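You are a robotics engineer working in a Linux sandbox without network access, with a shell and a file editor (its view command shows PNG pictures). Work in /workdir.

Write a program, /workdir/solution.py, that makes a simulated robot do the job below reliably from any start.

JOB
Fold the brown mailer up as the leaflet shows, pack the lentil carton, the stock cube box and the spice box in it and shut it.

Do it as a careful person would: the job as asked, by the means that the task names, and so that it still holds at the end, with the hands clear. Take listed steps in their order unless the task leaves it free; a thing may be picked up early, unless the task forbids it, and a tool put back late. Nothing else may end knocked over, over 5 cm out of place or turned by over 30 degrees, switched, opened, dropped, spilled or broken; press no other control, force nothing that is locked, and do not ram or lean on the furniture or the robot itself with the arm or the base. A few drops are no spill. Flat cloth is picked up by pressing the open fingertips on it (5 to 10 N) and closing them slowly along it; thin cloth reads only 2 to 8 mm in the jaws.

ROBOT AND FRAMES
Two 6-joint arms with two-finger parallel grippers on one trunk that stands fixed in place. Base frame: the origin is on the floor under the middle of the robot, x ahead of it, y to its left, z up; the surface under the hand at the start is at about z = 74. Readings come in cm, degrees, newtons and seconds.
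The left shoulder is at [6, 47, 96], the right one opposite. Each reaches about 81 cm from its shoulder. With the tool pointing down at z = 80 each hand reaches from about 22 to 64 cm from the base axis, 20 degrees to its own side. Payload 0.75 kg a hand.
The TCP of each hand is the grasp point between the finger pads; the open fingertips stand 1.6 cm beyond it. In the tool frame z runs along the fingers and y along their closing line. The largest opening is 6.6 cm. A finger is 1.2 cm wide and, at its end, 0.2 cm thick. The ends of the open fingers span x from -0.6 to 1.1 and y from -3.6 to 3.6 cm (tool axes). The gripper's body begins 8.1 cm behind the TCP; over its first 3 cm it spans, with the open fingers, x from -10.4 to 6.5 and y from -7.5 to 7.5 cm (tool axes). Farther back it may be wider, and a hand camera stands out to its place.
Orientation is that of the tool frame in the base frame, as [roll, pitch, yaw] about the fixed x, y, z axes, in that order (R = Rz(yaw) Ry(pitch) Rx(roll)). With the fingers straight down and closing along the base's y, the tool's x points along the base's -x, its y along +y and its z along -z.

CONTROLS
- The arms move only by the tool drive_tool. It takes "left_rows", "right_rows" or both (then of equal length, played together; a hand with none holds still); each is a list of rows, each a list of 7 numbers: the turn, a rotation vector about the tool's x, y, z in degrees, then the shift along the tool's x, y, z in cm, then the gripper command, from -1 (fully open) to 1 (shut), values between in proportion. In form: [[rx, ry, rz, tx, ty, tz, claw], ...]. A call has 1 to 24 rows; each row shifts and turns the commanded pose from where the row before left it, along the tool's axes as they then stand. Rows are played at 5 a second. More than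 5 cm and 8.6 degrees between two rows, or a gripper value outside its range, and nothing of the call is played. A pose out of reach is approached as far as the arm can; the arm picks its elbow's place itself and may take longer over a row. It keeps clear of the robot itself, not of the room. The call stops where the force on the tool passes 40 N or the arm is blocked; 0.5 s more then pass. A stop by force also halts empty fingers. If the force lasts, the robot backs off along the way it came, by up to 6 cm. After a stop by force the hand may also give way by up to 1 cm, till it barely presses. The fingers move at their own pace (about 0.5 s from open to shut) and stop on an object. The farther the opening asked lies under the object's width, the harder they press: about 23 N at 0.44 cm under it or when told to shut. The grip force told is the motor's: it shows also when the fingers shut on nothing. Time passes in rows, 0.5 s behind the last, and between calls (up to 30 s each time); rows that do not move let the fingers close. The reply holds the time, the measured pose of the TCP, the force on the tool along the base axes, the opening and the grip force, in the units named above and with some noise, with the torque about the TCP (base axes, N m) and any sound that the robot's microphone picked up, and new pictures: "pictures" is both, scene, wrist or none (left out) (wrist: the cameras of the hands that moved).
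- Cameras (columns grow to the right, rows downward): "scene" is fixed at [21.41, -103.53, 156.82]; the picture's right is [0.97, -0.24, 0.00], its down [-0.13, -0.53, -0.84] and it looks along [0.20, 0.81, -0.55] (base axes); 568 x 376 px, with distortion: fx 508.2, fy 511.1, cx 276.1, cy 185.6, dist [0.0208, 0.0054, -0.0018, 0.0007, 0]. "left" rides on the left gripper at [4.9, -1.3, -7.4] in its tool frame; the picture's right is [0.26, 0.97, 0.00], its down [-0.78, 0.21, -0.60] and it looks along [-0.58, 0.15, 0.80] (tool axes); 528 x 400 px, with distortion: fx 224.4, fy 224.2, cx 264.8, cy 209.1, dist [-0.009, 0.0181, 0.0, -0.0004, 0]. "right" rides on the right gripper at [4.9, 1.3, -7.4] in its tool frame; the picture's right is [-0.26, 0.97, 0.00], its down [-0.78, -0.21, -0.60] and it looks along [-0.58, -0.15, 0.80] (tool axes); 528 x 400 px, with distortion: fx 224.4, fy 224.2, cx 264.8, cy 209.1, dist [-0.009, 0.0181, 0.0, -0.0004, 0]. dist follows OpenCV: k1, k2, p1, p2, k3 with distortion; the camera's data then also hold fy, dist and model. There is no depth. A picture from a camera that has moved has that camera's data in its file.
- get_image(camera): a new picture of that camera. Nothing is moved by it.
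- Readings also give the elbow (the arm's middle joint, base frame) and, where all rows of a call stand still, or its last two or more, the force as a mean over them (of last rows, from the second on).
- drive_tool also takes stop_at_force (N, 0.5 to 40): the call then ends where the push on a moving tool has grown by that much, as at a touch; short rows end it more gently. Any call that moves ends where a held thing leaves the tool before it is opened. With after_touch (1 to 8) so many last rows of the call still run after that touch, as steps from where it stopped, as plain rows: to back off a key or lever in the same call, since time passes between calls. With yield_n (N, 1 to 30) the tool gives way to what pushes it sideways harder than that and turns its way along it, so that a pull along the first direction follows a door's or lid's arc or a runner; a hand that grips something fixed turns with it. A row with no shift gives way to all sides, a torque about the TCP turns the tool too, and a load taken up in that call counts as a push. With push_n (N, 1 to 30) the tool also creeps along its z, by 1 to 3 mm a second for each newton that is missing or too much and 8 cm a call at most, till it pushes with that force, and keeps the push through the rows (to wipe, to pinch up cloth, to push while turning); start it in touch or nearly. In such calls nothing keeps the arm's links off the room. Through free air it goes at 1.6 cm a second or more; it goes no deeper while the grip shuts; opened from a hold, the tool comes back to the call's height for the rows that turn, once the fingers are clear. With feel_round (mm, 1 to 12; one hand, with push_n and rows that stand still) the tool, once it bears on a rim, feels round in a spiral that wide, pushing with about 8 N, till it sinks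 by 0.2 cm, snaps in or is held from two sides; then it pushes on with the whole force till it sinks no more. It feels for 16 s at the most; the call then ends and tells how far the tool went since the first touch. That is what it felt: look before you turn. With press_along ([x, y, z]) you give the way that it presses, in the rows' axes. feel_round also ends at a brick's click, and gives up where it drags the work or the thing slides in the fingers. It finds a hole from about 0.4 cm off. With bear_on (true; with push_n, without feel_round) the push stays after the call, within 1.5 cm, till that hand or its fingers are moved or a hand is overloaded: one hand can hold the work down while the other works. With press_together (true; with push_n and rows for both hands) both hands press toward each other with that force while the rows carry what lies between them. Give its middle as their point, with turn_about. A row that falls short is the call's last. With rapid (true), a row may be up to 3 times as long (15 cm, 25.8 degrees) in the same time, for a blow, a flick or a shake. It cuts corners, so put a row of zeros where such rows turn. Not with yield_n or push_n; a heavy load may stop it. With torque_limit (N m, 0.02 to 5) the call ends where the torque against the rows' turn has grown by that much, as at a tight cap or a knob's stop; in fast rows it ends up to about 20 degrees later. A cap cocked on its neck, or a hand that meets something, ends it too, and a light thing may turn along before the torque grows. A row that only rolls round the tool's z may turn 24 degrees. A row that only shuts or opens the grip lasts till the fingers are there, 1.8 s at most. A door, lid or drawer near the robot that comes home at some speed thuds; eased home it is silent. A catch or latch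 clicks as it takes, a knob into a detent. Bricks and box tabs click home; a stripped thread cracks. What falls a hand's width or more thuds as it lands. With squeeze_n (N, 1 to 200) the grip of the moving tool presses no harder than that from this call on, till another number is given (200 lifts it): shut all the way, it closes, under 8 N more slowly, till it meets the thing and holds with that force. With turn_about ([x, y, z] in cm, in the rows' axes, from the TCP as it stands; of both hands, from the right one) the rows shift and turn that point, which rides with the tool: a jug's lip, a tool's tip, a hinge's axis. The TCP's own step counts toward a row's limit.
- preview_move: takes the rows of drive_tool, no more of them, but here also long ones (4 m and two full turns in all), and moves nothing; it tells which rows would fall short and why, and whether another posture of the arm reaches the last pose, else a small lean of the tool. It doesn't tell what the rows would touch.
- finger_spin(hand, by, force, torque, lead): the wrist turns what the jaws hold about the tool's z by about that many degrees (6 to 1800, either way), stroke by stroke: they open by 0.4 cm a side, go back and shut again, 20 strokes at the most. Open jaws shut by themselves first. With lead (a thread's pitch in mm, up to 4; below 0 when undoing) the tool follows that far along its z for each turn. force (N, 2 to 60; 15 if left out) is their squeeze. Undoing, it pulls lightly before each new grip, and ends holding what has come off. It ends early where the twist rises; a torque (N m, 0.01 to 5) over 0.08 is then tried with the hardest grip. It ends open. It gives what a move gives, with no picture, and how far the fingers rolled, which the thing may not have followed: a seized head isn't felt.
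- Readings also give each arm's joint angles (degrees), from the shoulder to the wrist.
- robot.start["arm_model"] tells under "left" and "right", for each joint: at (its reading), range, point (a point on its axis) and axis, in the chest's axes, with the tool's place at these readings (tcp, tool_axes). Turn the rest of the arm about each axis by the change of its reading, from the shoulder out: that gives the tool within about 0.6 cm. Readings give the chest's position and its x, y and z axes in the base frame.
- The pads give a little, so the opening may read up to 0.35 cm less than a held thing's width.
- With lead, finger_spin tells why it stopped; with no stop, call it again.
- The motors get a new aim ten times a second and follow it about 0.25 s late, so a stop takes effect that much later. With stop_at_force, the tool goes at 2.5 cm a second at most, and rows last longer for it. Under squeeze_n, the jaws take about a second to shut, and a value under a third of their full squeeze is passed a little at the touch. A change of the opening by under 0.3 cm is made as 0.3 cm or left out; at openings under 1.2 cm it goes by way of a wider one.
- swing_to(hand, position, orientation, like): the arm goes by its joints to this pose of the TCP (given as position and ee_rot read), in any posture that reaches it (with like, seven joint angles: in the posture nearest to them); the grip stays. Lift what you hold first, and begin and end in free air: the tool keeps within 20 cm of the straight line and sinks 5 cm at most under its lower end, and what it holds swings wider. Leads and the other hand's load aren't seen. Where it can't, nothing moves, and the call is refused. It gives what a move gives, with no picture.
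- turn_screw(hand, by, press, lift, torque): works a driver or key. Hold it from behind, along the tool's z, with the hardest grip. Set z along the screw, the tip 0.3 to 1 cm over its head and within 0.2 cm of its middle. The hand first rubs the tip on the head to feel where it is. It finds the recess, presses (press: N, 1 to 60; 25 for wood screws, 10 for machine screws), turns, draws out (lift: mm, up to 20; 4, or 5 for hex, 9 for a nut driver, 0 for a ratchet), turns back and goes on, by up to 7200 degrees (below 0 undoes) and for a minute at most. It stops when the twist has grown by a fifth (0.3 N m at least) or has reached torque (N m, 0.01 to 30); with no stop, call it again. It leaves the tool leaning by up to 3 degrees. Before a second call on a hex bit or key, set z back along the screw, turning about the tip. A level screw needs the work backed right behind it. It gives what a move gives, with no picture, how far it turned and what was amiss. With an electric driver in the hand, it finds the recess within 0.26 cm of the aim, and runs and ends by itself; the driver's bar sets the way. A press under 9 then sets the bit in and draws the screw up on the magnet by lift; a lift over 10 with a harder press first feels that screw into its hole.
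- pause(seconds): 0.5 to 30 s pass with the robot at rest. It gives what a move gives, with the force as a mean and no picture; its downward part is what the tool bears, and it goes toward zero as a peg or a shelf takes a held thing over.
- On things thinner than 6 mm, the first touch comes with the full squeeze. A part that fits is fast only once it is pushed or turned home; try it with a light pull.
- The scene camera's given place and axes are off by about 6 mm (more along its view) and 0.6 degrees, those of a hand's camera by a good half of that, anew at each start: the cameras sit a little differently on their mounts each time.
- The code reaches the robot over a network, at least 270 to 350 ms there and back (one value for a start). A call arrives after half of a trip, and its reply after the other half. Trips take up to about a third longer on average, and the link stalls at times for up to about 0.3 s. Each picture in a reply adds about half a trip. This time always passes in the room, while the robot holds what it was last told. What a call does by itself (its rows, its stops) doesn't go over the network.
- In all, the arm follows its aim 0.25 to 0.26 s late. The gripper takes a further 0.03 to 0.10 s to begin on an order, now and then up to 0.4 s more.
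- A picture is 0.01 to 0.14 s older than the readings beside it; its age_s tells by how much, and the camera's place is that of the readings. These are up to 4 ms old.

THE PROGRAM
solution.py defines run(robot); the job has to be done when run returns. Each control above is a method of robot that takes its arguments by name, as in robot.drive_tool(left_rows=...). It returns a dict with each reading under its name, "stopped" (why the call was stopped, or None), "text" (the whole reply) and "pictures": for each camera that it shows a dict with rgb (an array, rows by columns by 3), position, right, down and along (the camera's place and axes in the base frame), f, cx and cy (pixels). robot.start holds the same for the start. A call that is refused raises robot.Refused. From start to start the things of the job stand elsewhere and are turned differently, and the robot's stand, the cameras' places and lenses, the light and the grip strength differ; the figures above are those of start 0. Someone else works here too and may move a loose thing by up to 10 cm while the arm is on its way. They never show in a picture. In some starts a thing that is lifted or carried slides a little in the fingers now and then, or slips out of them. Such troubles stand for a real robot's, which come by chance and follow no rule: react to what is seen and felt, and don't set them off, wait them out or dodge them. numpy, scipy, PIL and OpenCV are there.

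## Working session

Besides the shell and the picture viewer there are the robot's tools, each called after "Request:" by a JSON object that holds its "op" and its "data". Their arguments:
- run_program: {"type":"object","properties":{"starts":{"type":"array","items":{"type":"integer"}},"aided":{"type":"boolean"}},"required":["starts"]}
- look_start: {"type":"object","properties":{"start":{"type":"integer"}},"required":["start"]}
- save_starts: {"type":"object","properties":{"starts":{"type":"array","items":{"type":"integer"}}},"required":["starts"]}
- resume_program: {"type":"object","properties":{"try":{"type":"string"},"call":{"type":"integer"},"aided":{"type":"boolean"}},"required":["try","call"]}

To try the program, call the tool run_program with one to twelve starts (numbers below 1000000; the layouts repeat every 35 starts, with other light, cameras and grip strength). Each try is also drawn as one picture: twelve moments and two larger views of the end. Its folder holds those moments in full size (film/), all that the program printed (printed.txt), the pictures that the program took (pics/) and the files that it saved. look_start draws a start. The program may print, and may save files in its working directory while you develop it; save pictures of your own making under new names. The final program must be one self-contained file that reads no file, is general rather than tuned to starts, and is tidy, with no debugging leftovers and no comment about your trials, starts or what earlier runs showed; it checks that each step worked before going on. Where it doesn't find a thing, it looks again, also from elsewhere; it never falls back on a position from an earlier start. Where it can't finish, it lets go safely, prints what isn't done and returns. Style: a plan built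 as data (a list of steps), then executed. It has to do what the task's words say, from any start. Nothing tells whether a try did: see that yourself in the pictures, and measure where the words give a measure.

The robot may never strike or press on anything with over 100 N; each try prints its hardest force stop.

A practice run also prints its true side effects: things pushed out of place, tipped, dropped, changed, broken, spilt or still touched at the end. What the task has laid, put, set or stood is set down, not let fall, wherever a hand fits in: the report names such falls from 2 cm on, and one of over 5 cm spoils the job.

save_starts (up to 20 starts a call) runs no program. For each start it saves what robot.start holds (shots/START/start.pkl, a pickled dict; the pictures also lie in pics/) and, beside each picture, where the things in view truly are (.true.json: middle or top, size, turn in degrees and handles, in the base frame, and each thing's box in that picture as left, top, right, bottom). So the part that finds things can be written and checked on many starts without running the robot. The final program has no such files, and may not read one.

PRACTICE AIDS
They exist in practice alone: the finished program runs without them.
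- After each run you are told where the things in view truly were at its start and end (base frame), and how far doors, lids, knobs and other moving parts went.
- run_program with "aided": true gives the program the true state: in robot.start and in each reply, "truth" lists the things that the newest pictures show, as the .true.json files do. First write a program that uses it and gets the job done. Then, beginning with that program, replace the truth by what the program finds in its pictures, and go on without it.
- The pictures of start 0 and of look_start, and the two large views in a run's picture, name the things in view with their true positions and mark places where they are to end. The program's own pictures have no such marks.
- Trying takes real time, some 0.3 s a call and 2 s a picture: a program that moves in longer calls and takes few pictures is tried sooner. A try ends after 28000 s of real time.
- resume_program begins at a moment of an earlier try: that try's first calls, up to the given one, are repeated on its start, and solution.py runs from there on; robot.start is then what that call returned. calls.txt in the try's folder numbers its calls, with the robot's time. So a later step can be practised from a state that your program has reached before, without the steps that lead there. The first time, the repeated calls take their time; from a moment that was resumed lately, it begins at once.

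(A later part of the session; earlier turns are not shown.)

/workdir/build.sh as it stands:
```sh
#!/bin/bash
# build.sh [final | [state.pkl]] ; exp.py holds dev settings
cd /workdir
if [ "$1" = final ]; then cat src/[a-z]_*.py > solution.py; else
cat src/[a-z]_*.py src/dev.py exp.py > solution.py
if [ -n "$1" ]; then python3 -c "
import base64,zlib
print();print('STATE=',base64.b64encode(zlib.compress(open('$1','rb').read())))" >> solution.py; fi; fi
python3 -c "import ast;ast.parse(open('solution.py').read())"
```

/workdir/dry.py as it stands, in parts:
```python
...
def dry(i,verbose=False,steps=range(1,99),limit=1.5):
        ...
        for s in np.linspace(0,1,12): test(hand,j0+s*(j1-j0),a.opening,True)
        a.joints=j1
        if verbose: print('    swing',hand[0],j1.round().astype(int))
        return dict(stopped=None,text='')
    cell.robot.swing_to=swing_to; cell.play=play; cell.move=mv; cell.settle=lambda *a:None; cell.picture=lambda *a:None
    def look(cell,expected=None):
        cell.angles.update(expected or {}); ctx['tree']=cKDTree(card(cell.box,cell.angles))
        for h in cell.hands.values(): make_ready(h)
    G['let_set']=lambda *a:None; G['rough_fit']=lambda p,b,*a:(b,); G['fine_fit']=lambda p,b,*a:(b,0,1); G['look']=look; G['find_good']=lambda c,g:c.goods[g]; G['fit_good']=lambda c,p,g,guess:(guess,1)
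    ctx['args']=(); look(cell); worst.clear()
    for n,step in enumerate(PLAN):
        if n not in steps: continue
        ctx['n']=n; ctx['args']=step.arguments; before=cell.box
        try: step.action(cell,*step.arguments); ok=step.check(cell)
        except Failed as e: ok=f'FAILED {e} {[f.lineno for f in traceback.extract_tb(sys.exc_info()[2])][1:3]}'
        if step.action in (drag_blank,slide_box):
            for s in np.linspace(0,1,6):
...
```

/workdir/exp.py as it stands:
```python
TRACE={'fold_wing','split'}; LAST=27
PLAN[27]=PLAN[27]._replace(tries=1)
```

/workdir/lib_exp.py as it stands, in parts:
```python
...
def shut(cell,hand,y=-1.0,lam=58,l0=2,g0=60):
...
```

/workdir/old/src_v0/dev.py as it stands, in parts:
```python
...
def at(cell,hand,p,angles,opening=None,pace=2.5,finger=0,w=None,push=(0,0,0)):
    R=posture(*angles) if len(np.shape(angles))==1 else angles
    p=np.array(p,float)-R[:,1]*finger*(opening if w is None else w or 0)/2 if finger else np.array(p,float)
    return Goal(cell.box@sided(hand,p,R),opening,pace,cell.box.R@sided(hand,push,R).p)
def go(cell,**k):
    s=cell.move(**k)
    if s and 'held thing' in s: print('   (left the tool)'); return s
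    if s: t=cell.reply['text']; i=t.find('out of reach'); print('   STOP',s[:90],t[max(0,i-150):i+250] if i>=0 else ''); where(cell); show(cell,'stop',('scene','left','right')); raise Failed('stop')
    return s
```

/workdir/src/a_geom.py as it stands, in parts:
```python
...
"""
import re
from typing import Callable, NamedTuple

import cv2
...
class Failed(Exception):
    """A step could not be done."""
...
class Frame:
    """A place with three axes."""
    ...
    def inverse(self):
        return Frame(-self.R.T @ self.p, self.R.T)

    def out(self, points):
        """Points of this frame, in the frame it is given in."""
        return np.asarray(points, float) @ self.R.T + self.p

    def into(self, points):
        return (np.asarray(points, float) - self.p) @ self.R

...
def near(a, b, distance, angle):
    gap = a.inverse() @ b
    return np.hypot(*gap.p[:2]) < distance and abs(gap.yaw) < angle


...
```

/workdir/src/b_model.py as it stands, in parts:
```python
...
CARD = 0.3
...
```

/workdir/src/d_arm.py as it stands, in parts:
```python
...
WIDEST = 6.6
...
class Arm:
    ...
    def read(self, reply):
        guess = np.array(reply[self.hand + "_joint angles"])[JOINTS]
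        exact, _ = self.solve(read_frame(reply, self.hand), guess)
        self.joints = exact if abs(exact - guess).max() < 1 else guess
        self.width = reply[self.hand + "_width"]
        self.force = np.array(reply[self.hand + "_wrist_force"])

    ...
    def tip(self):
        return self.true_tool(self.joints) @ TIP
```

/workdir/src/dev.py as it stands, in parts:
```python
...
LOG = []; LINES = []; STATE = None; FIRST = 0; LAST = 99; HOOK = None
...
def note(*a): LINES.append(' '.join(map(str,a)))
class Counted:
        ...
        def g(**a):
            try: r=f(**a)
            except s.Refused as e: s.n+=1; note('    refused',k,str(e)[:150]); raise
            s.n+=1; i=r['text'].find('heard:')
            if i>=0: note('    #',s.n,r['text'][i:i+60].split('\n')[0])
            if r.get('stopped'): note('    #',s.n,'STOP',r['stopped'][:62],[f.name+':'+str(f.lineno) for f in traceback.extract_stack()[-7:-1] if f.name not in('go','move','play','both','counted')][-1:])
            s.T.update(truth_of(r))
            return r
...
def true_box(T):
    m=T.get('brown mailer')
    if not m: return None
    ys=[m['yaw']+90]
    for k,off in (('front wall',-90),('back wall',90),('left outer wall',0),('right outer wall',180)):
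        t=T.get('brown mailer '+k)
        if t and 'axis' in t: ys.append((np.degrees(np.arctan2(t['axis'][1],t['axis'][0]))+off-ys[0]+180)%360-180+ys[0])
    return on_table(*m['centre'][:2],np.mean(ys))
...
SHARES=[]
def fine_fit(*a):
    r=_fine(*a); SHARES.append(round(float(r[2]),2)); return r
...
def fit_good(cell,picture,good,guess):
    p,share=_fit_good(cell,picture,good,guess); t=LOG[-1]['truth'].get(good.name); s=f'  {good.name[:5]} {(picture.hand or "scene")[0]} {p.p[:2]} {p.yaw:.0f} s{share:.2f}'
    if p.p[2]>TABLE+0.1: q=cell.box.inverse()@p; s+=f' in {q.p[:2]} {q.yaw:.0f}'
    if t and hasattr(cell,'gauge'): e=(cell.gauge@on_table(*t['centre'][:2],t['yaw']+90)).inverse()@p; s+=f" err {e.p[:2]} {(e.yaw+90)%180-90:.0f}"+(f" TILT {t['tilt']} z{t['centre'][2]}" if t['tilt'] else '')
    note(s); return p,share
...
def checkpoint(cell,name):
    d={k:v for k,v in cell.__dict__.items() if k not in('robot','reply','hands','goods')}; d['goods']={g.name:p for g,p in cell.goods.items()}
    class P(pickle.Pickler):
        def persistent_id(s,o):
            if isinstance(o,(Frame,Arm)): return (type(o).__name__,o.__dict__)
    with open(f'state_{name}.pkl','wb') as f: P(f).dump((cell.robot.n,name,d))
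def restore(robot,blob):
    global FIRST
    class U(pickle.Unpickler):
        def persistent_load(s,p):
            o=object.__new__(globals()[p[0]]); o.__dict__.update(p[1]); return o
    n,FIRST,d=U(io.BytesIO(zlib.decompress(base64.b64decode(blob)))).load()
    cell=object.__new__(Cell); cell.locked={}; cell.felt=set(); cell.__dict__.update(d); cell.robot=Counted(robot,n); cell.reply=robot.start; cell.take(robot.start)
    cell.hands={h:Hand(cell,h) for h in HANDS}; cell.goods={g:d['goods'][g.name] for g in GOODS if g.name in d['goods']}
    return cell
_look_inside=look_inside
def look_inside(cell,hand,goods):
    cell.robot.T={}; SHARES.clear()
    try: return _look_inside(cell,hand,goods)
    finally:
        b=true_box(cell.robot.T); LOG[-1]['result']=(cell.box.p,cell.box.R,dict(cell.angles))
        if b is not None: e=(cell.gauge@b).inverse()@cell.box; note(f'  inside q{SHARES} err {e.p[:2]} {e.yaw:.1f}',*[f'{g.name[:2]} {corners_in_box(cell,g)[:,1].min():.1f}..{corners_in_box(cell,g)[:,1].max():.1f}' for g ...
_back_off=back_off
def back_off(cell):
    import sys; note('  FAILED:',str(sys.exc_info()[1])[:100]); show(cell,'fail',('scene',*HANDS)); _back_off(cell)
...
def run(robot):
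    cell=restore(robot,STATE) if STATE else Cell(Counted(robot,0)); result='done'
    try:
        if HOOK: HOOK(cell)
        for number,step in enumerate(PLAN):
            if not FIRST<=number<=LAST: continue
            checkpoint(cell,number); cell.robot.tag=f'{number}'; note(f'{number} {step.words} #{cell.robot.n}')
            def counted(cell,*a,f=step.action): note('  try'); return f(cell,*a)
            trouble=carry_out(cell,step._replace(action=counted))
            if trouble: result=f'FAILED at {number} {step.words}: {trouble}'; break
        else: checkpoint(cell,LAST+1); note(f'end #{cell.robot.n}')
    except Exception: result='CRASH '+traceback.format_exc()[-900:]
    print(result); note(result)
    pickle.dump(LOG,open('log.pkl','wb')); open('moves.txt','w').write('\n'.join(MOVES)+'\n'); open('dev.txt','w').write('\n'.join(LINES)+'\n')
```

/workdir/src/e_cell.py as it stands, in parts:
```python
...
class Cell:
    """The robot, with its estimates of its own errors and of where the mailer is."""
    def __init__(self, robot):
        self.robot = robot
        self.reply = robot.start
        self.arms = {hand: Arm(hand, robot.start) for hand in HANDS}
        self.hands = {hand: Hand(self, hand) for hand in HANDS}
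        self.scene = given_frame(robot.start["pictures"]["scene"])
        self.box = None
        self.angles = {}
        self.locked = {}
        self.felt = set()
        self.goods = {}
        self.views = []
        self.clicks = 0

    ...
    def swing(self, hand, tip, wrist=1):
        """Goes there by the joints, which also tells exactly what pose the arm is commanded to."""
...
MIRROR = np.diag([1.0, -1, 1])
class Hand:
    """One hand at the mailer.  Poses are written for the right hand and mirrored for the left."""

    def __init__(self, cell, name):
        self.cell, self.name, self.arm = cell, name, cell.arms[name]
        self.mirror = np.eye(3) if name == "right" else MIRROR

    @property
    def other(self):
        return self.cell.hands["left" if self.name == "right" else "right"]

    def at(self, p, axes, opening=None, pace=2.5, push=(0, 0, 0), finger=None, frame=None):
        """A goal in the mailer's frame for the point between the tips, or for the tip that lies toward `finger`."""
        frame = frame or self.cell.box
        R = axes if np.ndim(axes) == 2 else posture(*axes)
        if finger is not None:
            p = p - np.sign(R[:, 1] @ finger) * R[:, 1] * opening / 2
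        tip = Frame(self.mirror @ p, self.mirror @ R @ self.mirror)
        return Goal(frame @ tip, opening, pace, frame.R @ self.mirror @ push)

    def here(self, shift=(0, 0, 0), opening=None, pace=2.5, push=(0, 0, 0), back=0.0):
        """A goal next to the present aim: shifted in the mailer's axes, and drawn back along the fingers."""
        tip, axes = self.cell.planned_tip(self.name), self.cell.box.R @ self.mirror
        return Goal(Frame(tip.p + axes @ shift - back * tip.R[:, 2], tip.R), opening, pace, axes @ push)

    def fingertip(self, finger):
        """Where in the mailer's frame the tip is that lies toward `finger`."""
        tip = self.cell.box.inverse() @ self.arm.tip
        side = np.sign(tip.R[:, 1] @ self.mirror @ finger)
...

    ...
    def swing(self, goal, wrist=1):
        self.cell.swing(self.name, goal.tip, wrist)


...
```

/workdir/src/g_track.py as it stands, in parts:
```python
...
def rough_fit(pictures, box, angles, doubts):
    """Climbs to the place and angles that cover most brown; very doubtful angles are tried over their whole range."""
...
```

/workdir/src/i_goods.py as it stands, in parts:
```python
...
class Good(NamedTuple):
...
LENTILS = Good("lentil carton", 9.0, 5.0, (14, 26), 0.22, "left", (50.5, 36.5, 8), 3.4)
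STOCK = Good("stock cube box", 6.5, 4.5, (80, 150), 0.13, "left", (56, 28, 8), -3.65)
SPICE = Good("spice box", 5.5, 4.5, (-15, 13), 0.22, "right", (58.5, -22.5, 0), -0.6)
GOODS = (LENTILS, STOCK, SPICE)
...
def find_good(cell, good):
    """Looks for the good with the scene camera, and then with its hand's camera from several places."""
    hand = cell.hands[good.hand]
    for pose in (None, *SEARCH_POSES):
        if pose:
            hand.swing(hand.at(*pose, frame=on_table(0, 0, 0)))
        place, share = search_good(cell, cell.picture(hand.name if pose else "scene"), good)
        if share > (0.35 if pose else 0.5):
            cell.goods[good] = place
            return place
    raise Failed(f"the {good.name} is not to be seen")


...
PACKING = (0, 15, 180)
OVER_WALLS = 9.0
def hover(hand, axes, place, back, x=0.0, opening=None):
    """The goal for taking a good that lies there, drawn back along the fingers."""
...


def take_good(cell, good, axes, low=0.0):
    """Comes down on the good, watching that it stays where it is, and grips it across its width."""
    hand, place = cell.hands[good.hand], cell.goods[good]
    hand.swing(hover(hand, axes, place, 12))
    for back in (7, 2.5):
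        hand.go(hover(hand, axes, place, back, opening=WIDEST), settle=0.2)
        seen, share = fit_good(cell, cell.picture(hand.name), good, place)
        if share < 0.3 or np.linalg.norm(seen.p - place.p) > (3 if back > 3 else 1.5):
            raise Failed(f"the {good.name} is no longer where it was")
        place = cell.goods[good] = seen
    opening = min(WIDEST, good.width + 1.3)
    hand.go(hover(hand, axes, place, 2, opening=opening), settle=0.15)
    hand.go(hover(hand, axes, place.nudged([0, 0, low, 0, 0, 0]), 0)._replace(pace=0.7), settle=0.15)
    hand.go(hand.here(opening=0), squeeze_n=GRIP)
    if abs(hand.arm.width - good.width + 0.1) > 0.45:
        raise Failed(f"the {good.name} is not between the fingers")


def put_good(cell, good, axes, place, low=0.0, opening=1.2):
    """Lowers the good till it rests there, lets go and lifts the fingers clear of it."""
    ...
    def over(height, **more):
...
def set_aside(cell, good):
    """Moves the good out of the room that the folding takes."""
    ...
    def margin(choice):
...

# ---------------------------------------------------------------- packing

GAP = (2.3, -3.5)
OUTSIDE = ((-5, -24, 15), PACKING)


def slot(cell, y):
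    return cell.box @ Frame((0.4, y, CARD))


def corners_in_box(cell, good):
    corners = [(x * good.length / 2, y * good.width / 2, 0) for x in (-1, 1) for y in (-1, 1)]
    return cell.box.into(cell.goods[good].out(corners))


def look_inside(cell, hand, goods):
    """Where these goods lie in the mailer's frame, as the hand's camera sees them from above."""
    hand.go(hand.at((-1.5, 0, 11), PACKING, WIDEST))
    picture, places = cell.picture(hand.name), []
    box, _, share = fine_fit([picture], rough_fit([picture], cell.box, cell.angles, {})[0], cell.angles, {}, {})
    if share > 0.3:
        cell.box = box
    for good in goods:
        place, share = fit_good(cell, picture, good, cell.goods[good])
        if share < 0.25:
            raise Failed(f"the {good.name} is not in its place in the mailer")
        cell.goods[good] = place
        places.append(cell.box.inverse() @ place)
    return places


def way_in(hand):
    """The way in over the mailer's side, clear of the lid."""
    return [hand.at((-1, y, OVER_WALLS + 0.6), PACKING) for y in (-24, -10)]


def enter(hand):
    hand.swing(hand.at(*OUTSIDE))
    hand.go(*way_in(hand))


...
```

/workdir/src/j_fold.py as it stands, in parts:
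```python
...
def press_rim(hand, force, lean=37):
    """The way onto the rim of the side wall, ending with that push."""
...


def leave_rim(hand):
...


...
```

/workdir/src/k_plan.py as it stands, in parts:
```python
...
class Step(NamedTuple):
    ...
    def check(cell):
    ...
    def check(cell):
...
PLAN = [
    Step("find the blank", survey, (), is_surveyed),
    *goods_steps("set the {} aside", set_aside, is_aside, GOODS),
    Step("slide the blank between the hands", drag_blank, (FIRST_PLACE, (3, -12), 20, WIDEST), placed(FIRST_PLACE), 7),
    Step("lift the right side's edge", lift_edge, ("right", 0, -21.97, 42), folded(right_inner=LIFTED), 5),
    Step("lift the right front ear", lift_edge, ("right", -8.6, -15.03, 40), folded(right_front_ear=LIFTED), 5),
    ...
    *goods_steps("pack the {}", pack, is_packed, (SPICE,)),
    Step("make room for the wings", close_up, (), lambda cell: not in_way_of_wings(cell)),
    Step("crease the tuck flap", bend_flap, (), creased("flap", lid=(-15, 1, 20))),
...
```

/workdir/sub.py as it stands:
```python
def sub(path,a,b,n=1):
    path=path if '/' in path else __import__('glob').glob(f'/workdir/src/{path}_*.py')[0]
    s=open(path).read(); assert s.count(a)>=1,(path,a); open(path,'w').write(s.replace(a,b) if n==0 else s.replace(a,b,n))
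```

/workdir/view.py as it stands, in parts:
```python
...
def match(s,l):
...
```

```bash
cd /workdir && python3 - <<'E'
from sub import sub
s=open('src/i_goods.py').read()
i=s.index('# ---------------------------------------------------------------- packing')
s=s[:i]+'''# ---------------------------------------------------------------- packing

GAP = (2.3, -3.5)
OUTSIDE = ((-5, -24, 15), PACKING)


def slot(cell, y):
    return cell.box @ Frame((0.4, y, CARD))


def corners_in_box(cell, good):
    corners = [(x * good.length / 2, y * good.width / 2, 0) for x in (-1, 1) for y in (-1, 1)]
    return cell.box.into(cell.goods[good].out(corners))


def is_inside(cell, good):
    return (abs(corners_in_box(cell, good).mean(axis=0)[:2]) < (5.5, 9)).all()


def gap_sides(cell):
    return corners_in_box(cell, LENTILS)[:, 1].min(), corners_in_box(cell, STOCK)[:, 1].max()


def way_in(hand):
    """The way in over the mailer's side, clear of the lid."""
    return [hand.at((-1, y, OVER_WALLS + 0.6), PACKING) for y in (-24, -10)]


def enter(hand):
    if not hand.is_over_box:
        hand.swing(hand.at(*OUTSIDE))
        hand.go(*way_in(hand))


def leave(hand):
    if hand.is_over_box:
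        hand.go(*reversed(way_in(hand)), hand.at(*OUTSIDE))


def look_inside(cell, goods):
    """Finds these goods in the mailer from above, and tells whether they are all there."""
    hand = cell.hands["right"]
    leave(hand.other)
    enter(hand)
    for spot in ((-1.5, 0, 11), (-3, -1.5, 12.5)):
        hand.go(hand.at(spot, PACKING, WIDEST))
        picture = cell.picture(hand.name)
        box, _, share = fine_fit([picture], rough_fit([picture], cell.box, cell.angles, {})[0], cell.angles, {}, {})
        if share > 0.3:
            cell.box = box
        fits = {good: max((fit_good(cell, picture, good, slot(cell, y)) for y in (-5, 0, 5)), key=lambda fit: fit[1])
                for good in goods}
        found = {good: place for good, (place, share) in fits.items() if share > 0.3}
        cell.goods.update(found)
        if len(found) == len(goods):
            break
    leave(hand)
    return len(found) == len(goods)


def pack(cell, good):
    """Lays the good on the mailer's floor; the last one goes into the gap between the others."""
    hand, place, low, opening = cell.hands[good.hand], slot(cell, good.slot), 0.0, 0.9
    if good is SPICE:
        place, low, opening = slot(cell, np.mean(gap_sides(cell))), 0.4, 0.45
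    if is_inside(cell, good):
        enter(hand)
        take_good(cell, good, PACKING, low)
        route = [hand.at((-0.6, 0, OVER_WALLS), PACKING, pace=1, frame=cell.goods[good])]
    else:
        lying = find_good(cell, good)
        if min(hand.arm.margin(hover(hand, PACKING, lying, back).tip) for back in (0, 12)) < 1:
            set_aside(cell, good)
        take_good(cell, good, PACKING, low)
        route = [hand.here(2.8 * Z, pace=1), *way_in(hand)]
    hand.go(*route, hand.at((-0.6, 0, OVER_WALLS), PACKING, frame=place), carrying=True)
    put_good(cell, good, PACKING, place, low + 0.3 * (good is SPICE), opening)


def is_packed(cell, good):
    """Whether the good lies on the floor near its place, clear of where the flap comes down."""
    if not look_inside(cell, GOODS[:GOODS.index(good) + 1]):
        return False
    corners = corners_in_box(cell, good)
    return (abs(corners[:, :2] - (0.4, 0)) < (5.6, 9.2)).all() and abs(corners[:, 1].mean() - good.slot) < 2.2


def make_gap(cell):
    """Pushes the two goods in the mailer toward its sides with the shut fingers."""
    hand, middle = cell.hands["right"], np.mean(gap_sides(cell))
    enter(hand)
    hand.other.go(*press_rim(hand.other, 12, 55))
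    hand.go(hand.at((0.7, middle, OVER_WALLS), PACKING, 0), hand.at((0.7, middle, 3), PACKING), settle=0.15)
    hand.go(hand.at((0.7, middle, 0.8), PACKING, pace=0.7))
    for good, side, edge in zip(GOODS, (1, -1), GAP):
        def beside(y, **more):
            return hand.at((corners_in_box(cell, good)[:, 0].mean() + 0.35, y, 0.8), (6.5 * side, *PACKING[1:]), **more)
        hand.go(beside(middle, pace=0.7), beside(edge - 0.77 * side, pace=0.25), settle=0.1)
    hand.go(hand.at((0.7, SPICE.slot, 0.8), PACKING, pace=0.7), hand.at((0.7, SPICE.slot, OVER_WALLS), PACKING))
    hand.other.go(*leave_rim(hand.other))


def has_gap(cell):
    return look_inside(cell, (LENTILS, STOCK)) and np.subtract(*gap_sides(cell)) > SPICE.width + 0.6


def in_way_of_wings(cell):
    """The goods that lie where a wing comes down, each with the y of its outer edge."""
    edges = {good: abs(corners_in_box(cell, good)[:, 1]).max() for good in (LENTILS, STOCK)}
    return {good: edge for good, edge in edges.items() if edge > 7.55}


def close_up(cell):
    """Pushes those goods in from the side wall, with the hand astride it."""
    for good, edge in in_way_of_wings(cell).items():
        hand = cell.hands["left" if good is LENTILS else "right"]
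        x, gap = corners_in_box(cell, good)[:, 0].mean() + 0.35, edge / 2 + 4.6

        def astride(y, z, pace=2.5):
            return hand.at((x, -y, z), (6.5, *PACKING[1:]), 5, pace, finger=Y)
        hand.other.go(*press_rim(hand.other, 12))
        hand.swing(hand.at(*OUTSIDE))
        hand.go(astride(7.9, OVER_WALLS), astride(7.9, 4.5), astride(gap, 2.9), settle=0.12)
        hand.go(astride(gap, 0.9, 0.4), astride(7.8, 0.9, 0.15), settle=0.1)
        hand.go(astride(8.1, 2.9, 0.5), astride(8.1, OVER_WALLS))
        hand.other.go(*leave_rim(hand.other))
        leave(hand)


def has_room_for_wings(cell):
    return look_inside(cell, GOODS) and not in_way_of_wings(cell)
'''
open('src/i_goods.py','w').write(s)
sub('i','''    hand.swing(hover(hand, axes, place, 12))
''','''    if not hand.is_over_box or not is_inside(cell, good):
        hand.swing(hover(hand, axes, place, 12))
''')
sub('i','''        raise Failed(f"the {good.name} is not between the fingers")
''','''        raise Failed(f"the {good.name} is not between the fingers")
    hand.holds = good
''')
sub('i','''    cell.goods[good] = place
    hand.go(over(2.5''','''    cell.goods[good], hand.holds = place, None
    hand.go(over(2.5''')
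sub('e','''        self.mirror = np.eye(3) if name == "right" else MIRROR
''','''        self.mirror = np.eye(3) if name == "right" else MIRROR
        self.holds = None
''')
sub('e','''    @property
    def shortfall''','''    @property
    def is_over_box(self):
        return (abs(self.cell.box.into(self.arm.tip.p)) < (8, 13, 14)).all()

    @property
    def shortfall''')
sub('k','close_up, (), lambda cell: not in_way_of_wings(cell))','close_up, (), has_room_for_wings, 4)')
s=open('src/k_plan.py').read()
i=s.index('def back_off')
s=s[:i]+'''def lower_load(hand):
    """Brings a good that is still in the fingers down till it rests on something."""
    good, hand.holds = hand.holds, None
    if good and hand.arm.width > good.width - 1:
        hand.go(hand.here((0.65 - hand.fingertip(Y)[2]) * Z, pace=0.5), stop_at_force=10)


def back_off(cell):
    """Lets go of everything and draws both hands back into free air."""
    for hand in cell.hands.values():
        for move in (lambda: lower_load(hand),
                     lambda: hand.go(hand.here(opening=min(WIDEST, hand.arm.width + 1.2)), squeeze_n=200),
                     lambda: hand.go(hand.here(0.5 * Z, pace=0.5), hand.here(0.5 * Z, back=7)),
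                     lambda: hand.go(hand.here((0, -4, max(0, 13 - hand.fingertip(Y)[2]))))):
            with suppress(Failed, cell.robot.Refused):
                move()


def carry_out(cell, step, placing=None):
    """Does a step till its check passes; returns what was amiss if it never does.

    If the mailer has left its place meanwhile, the last step that placed it is done again first.
    """
    trouble, start = None, cell.box
    for _ in range(step.tries):
        if placing and not near(start, cell.box, 4, 25):
            carry_out(cell, placing)
        trouble = "it does not look right"
        try:
            step.action(cell, *step.arguments)
        except (Failed, cell.robot.Refused) as error:
            trouble = str(error)
            back_off(cell)
        try:
            if step.check(cell):
                return None
        except (Failed, cell.robot.Refused) as error:
            trouble = str(error)
            back_off(cell)
    return trouble


def run(robot):
    cell, placing = Cell(robot), None
    for number, step in enumerate(PLAN):
        places = step.action in (drag_blank, slide_box)
        trouble = carry_out(cell, step, None if places else placing)
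        if trouble:
            print(f"Could not {step.words}: {trouble}.")
            print("Not done: " + "; ".join(left.words for left in PLAN[number:]) + ".")
            return
        placing = step if places else placing
    print("The mailer is folded, packed and shut.")
'''
open('src/k_plan.py','w').write(s)
sub('a','import re\n','import re\nfrom contextlib import suppress\n')
D='/workdir/src/dev.py'
sub(D,'''def look_inside(cell,hand,goods):''','''def look_inside(cell,goods):''')
sub(D,'''    try: return _look_inside(cell,hand,goods)
    finally:
        b=true_box(cell.robot.T); LOG[-1]['result']=(cell.box.p,cell.box.R,dict(cell.angles))
        if b is not None: e=(cell.gauge@b).inverse()@cell.box; note(f'  inside q{SHARES} err {e.p[:2]} {e.yaw:.1f}',*[f'{g.name[:2]} {corners_in_box(cell,g)[:,1].min():.1f}..{corners_in_box(cell,g)[:,1].max():.1f}' for g in goods])
''','''    n=len(LINES)
    try: return _look_inside(cell,goods)
    finally:
        b=true_box(cell.robot.T); LOG[-1]['result']=(cell.box.p,cell.box.R,dict(cell.angles)); s=''
        fits=[l for l in LINES[n:] if re.match(r'  \\w{5} r ',l)]; LINES[n:]=[l for l in LINES[n:] if l not in fits]+[max(fits[i:i+3],key=lambda l:float(re.search(r' s(\\S+)',l[8:])[1])) for i in range(0,len(fits),3)]
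        if b is not None: e=(cell.gauge@b).inverse()@cell.box; s=f'err {e.p[:2]} {e.yaw:.1f}'
        note(f'  inside q{SHARES} {s}',*[f'{g.name[:2]} {corners_in_box(cell,g)[:,1].min():.1f}..{corners_in_box(cell,g)[:,1].max():.1f}' for g in goods])
''')
sub(D,'''            trouble=carry_out(cell,step._replace(action=counted))
''','''            places=step.action in (drag_blank,slide_box); placing=[p for p in PLAN[:number] if p.action in (drag_blank,slide_box)]
            trouble=carry_out(cell,step._replace(action=counted),placing[-1] if placing and not places else None)
''')
sub('/workdir/dry.py',"G['fit_good']=lambda c,p,g,guess:(guess,1)","G['fit_good']=lambda c,p,g,guess:(c.goods[g],1)")
E
python3 dry.py 14 | cut -c1-250
```

```text
14 8 lift the left back ear  l.j2:4.0[1404]
14 9 raise the back wall  l.j6:4.8[1434] l.cam-card:0.1[1443]
14 10 slide the blank outward  l.rail-card:0.1[1371] l.wrist-card:0.1[1371] l.stalk-card:0.1[1373] r.rail-card:0.1[1373] r.stalk-card:0.3[1371] r.wrist-card:0.6[1371]
14 11 raise the front wall  r.cam-card:0.3[1441] r.stalk-card:0.3[1441]
14 12 fold the right ears in  r.stalk-card:0.8[1461] r.rail-card:0.5[1461]
14 13 fold the left ears in  l.rail-card:0.4[1461]
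14 15 roll the left side in  l.rail-lenti:0.7[1509] l.stalk-card:0.3[1523] hands:0.8[1523]
14 17 roll the right side in  r.stalk-card:0.2[1523]
14 22 make room between them False r.finger-lenti:0.0[1278] r.finger-stock:0.0[1278] hands:2.2[1278]
14 23 pack the spice box  r.finger-lenti:0.0[1151] r.finger-stock:0.0[1151]
14 26 fold the left wing in  r.finger-spice:0.0[1613] hands:2.4[1616]
14 27 fold the right wing in  l.finger-lenti:0.2[1613] l.finger-spice:0.0[1613] hands:2.4[1616]
14 28 set the box straight  card-lenti:0.1[] card-stock:0.1[] card-spice:0.1[]
14 29 shut the lid  r.rail-card:0.1[1670] r.cam-card:0.6[1647]
```

```bash
cd /workdir && python3 - <<'E'
from sub import sub
sub('i','''def is_inside(cell, good):
    return (abs(corners_in_box(cell, good).mean(axis=0)[:2]) < (5.5, 9)).all()


''','')
sub('i','''    if not hand.is_over_box or not is_inside(cell, good):''','''    if good not in cell.inside:''')
sub('i','''    if is_inside(cell, good):''','''    if good in cell.inside:''')
sub('i','''        found = {good: place for good, (place, share) in fits.items() if share > 0.3}
        cell.goods.update(found)
        if len(found) == len(goods):
            break
    leave(hand)
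    return len(found) == len(goods)
''','''        cell.inside = [good for good, (_, share) in fits.items() if share > 0.3]
        cell.goods.update({good: fits[good][0] for good in cell.inside})
        if len(cell.inside) == len(goods):
            break
    leave(hand)
    return len(cell.inside) == len(goods)
''')
sub('e','''        self.goods = {}
''','''        self.goods = {}
        self.inside = []
''')
sub('/workdir/src/dev.py','cell.felt=set(); ','cell.felt=set(); cell.inside=[]; ')
sub('/workdir/src/dev.py',"if k not in('robot','reply','hands','goods')","if k not in('robot','reply','hands','goods','inside')")
E
python3 dry.py 14 | cut -c1-250 | tail -6; echo "" > exp.py; ./build.sh
```

```text
14 22 make room between them False r.finger-lenti:0.0[1275] r.finger-stock:0.0[1275] hands:2.2[1275]
14 23 pack the spice box  r.finger-lenti:0.0[1152] r.finger-stock:0.0[1152]
14 26 fold the left wing in  r.finger-spice:0.0[1610] hands:2.4[1613]
14 27 fold the right wing in  l.finger-lenti:0.2[1610] l.finger-spice:0.0[1610] hands:2.4[1613]
14 28 set the box straight  card-lenti:0.1[] card-stock:0.1[] card-spice:0.1[]
14 29 shut the lid  r.rail-card:0.1[1667] r.cam-card:0.6[1644]
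```

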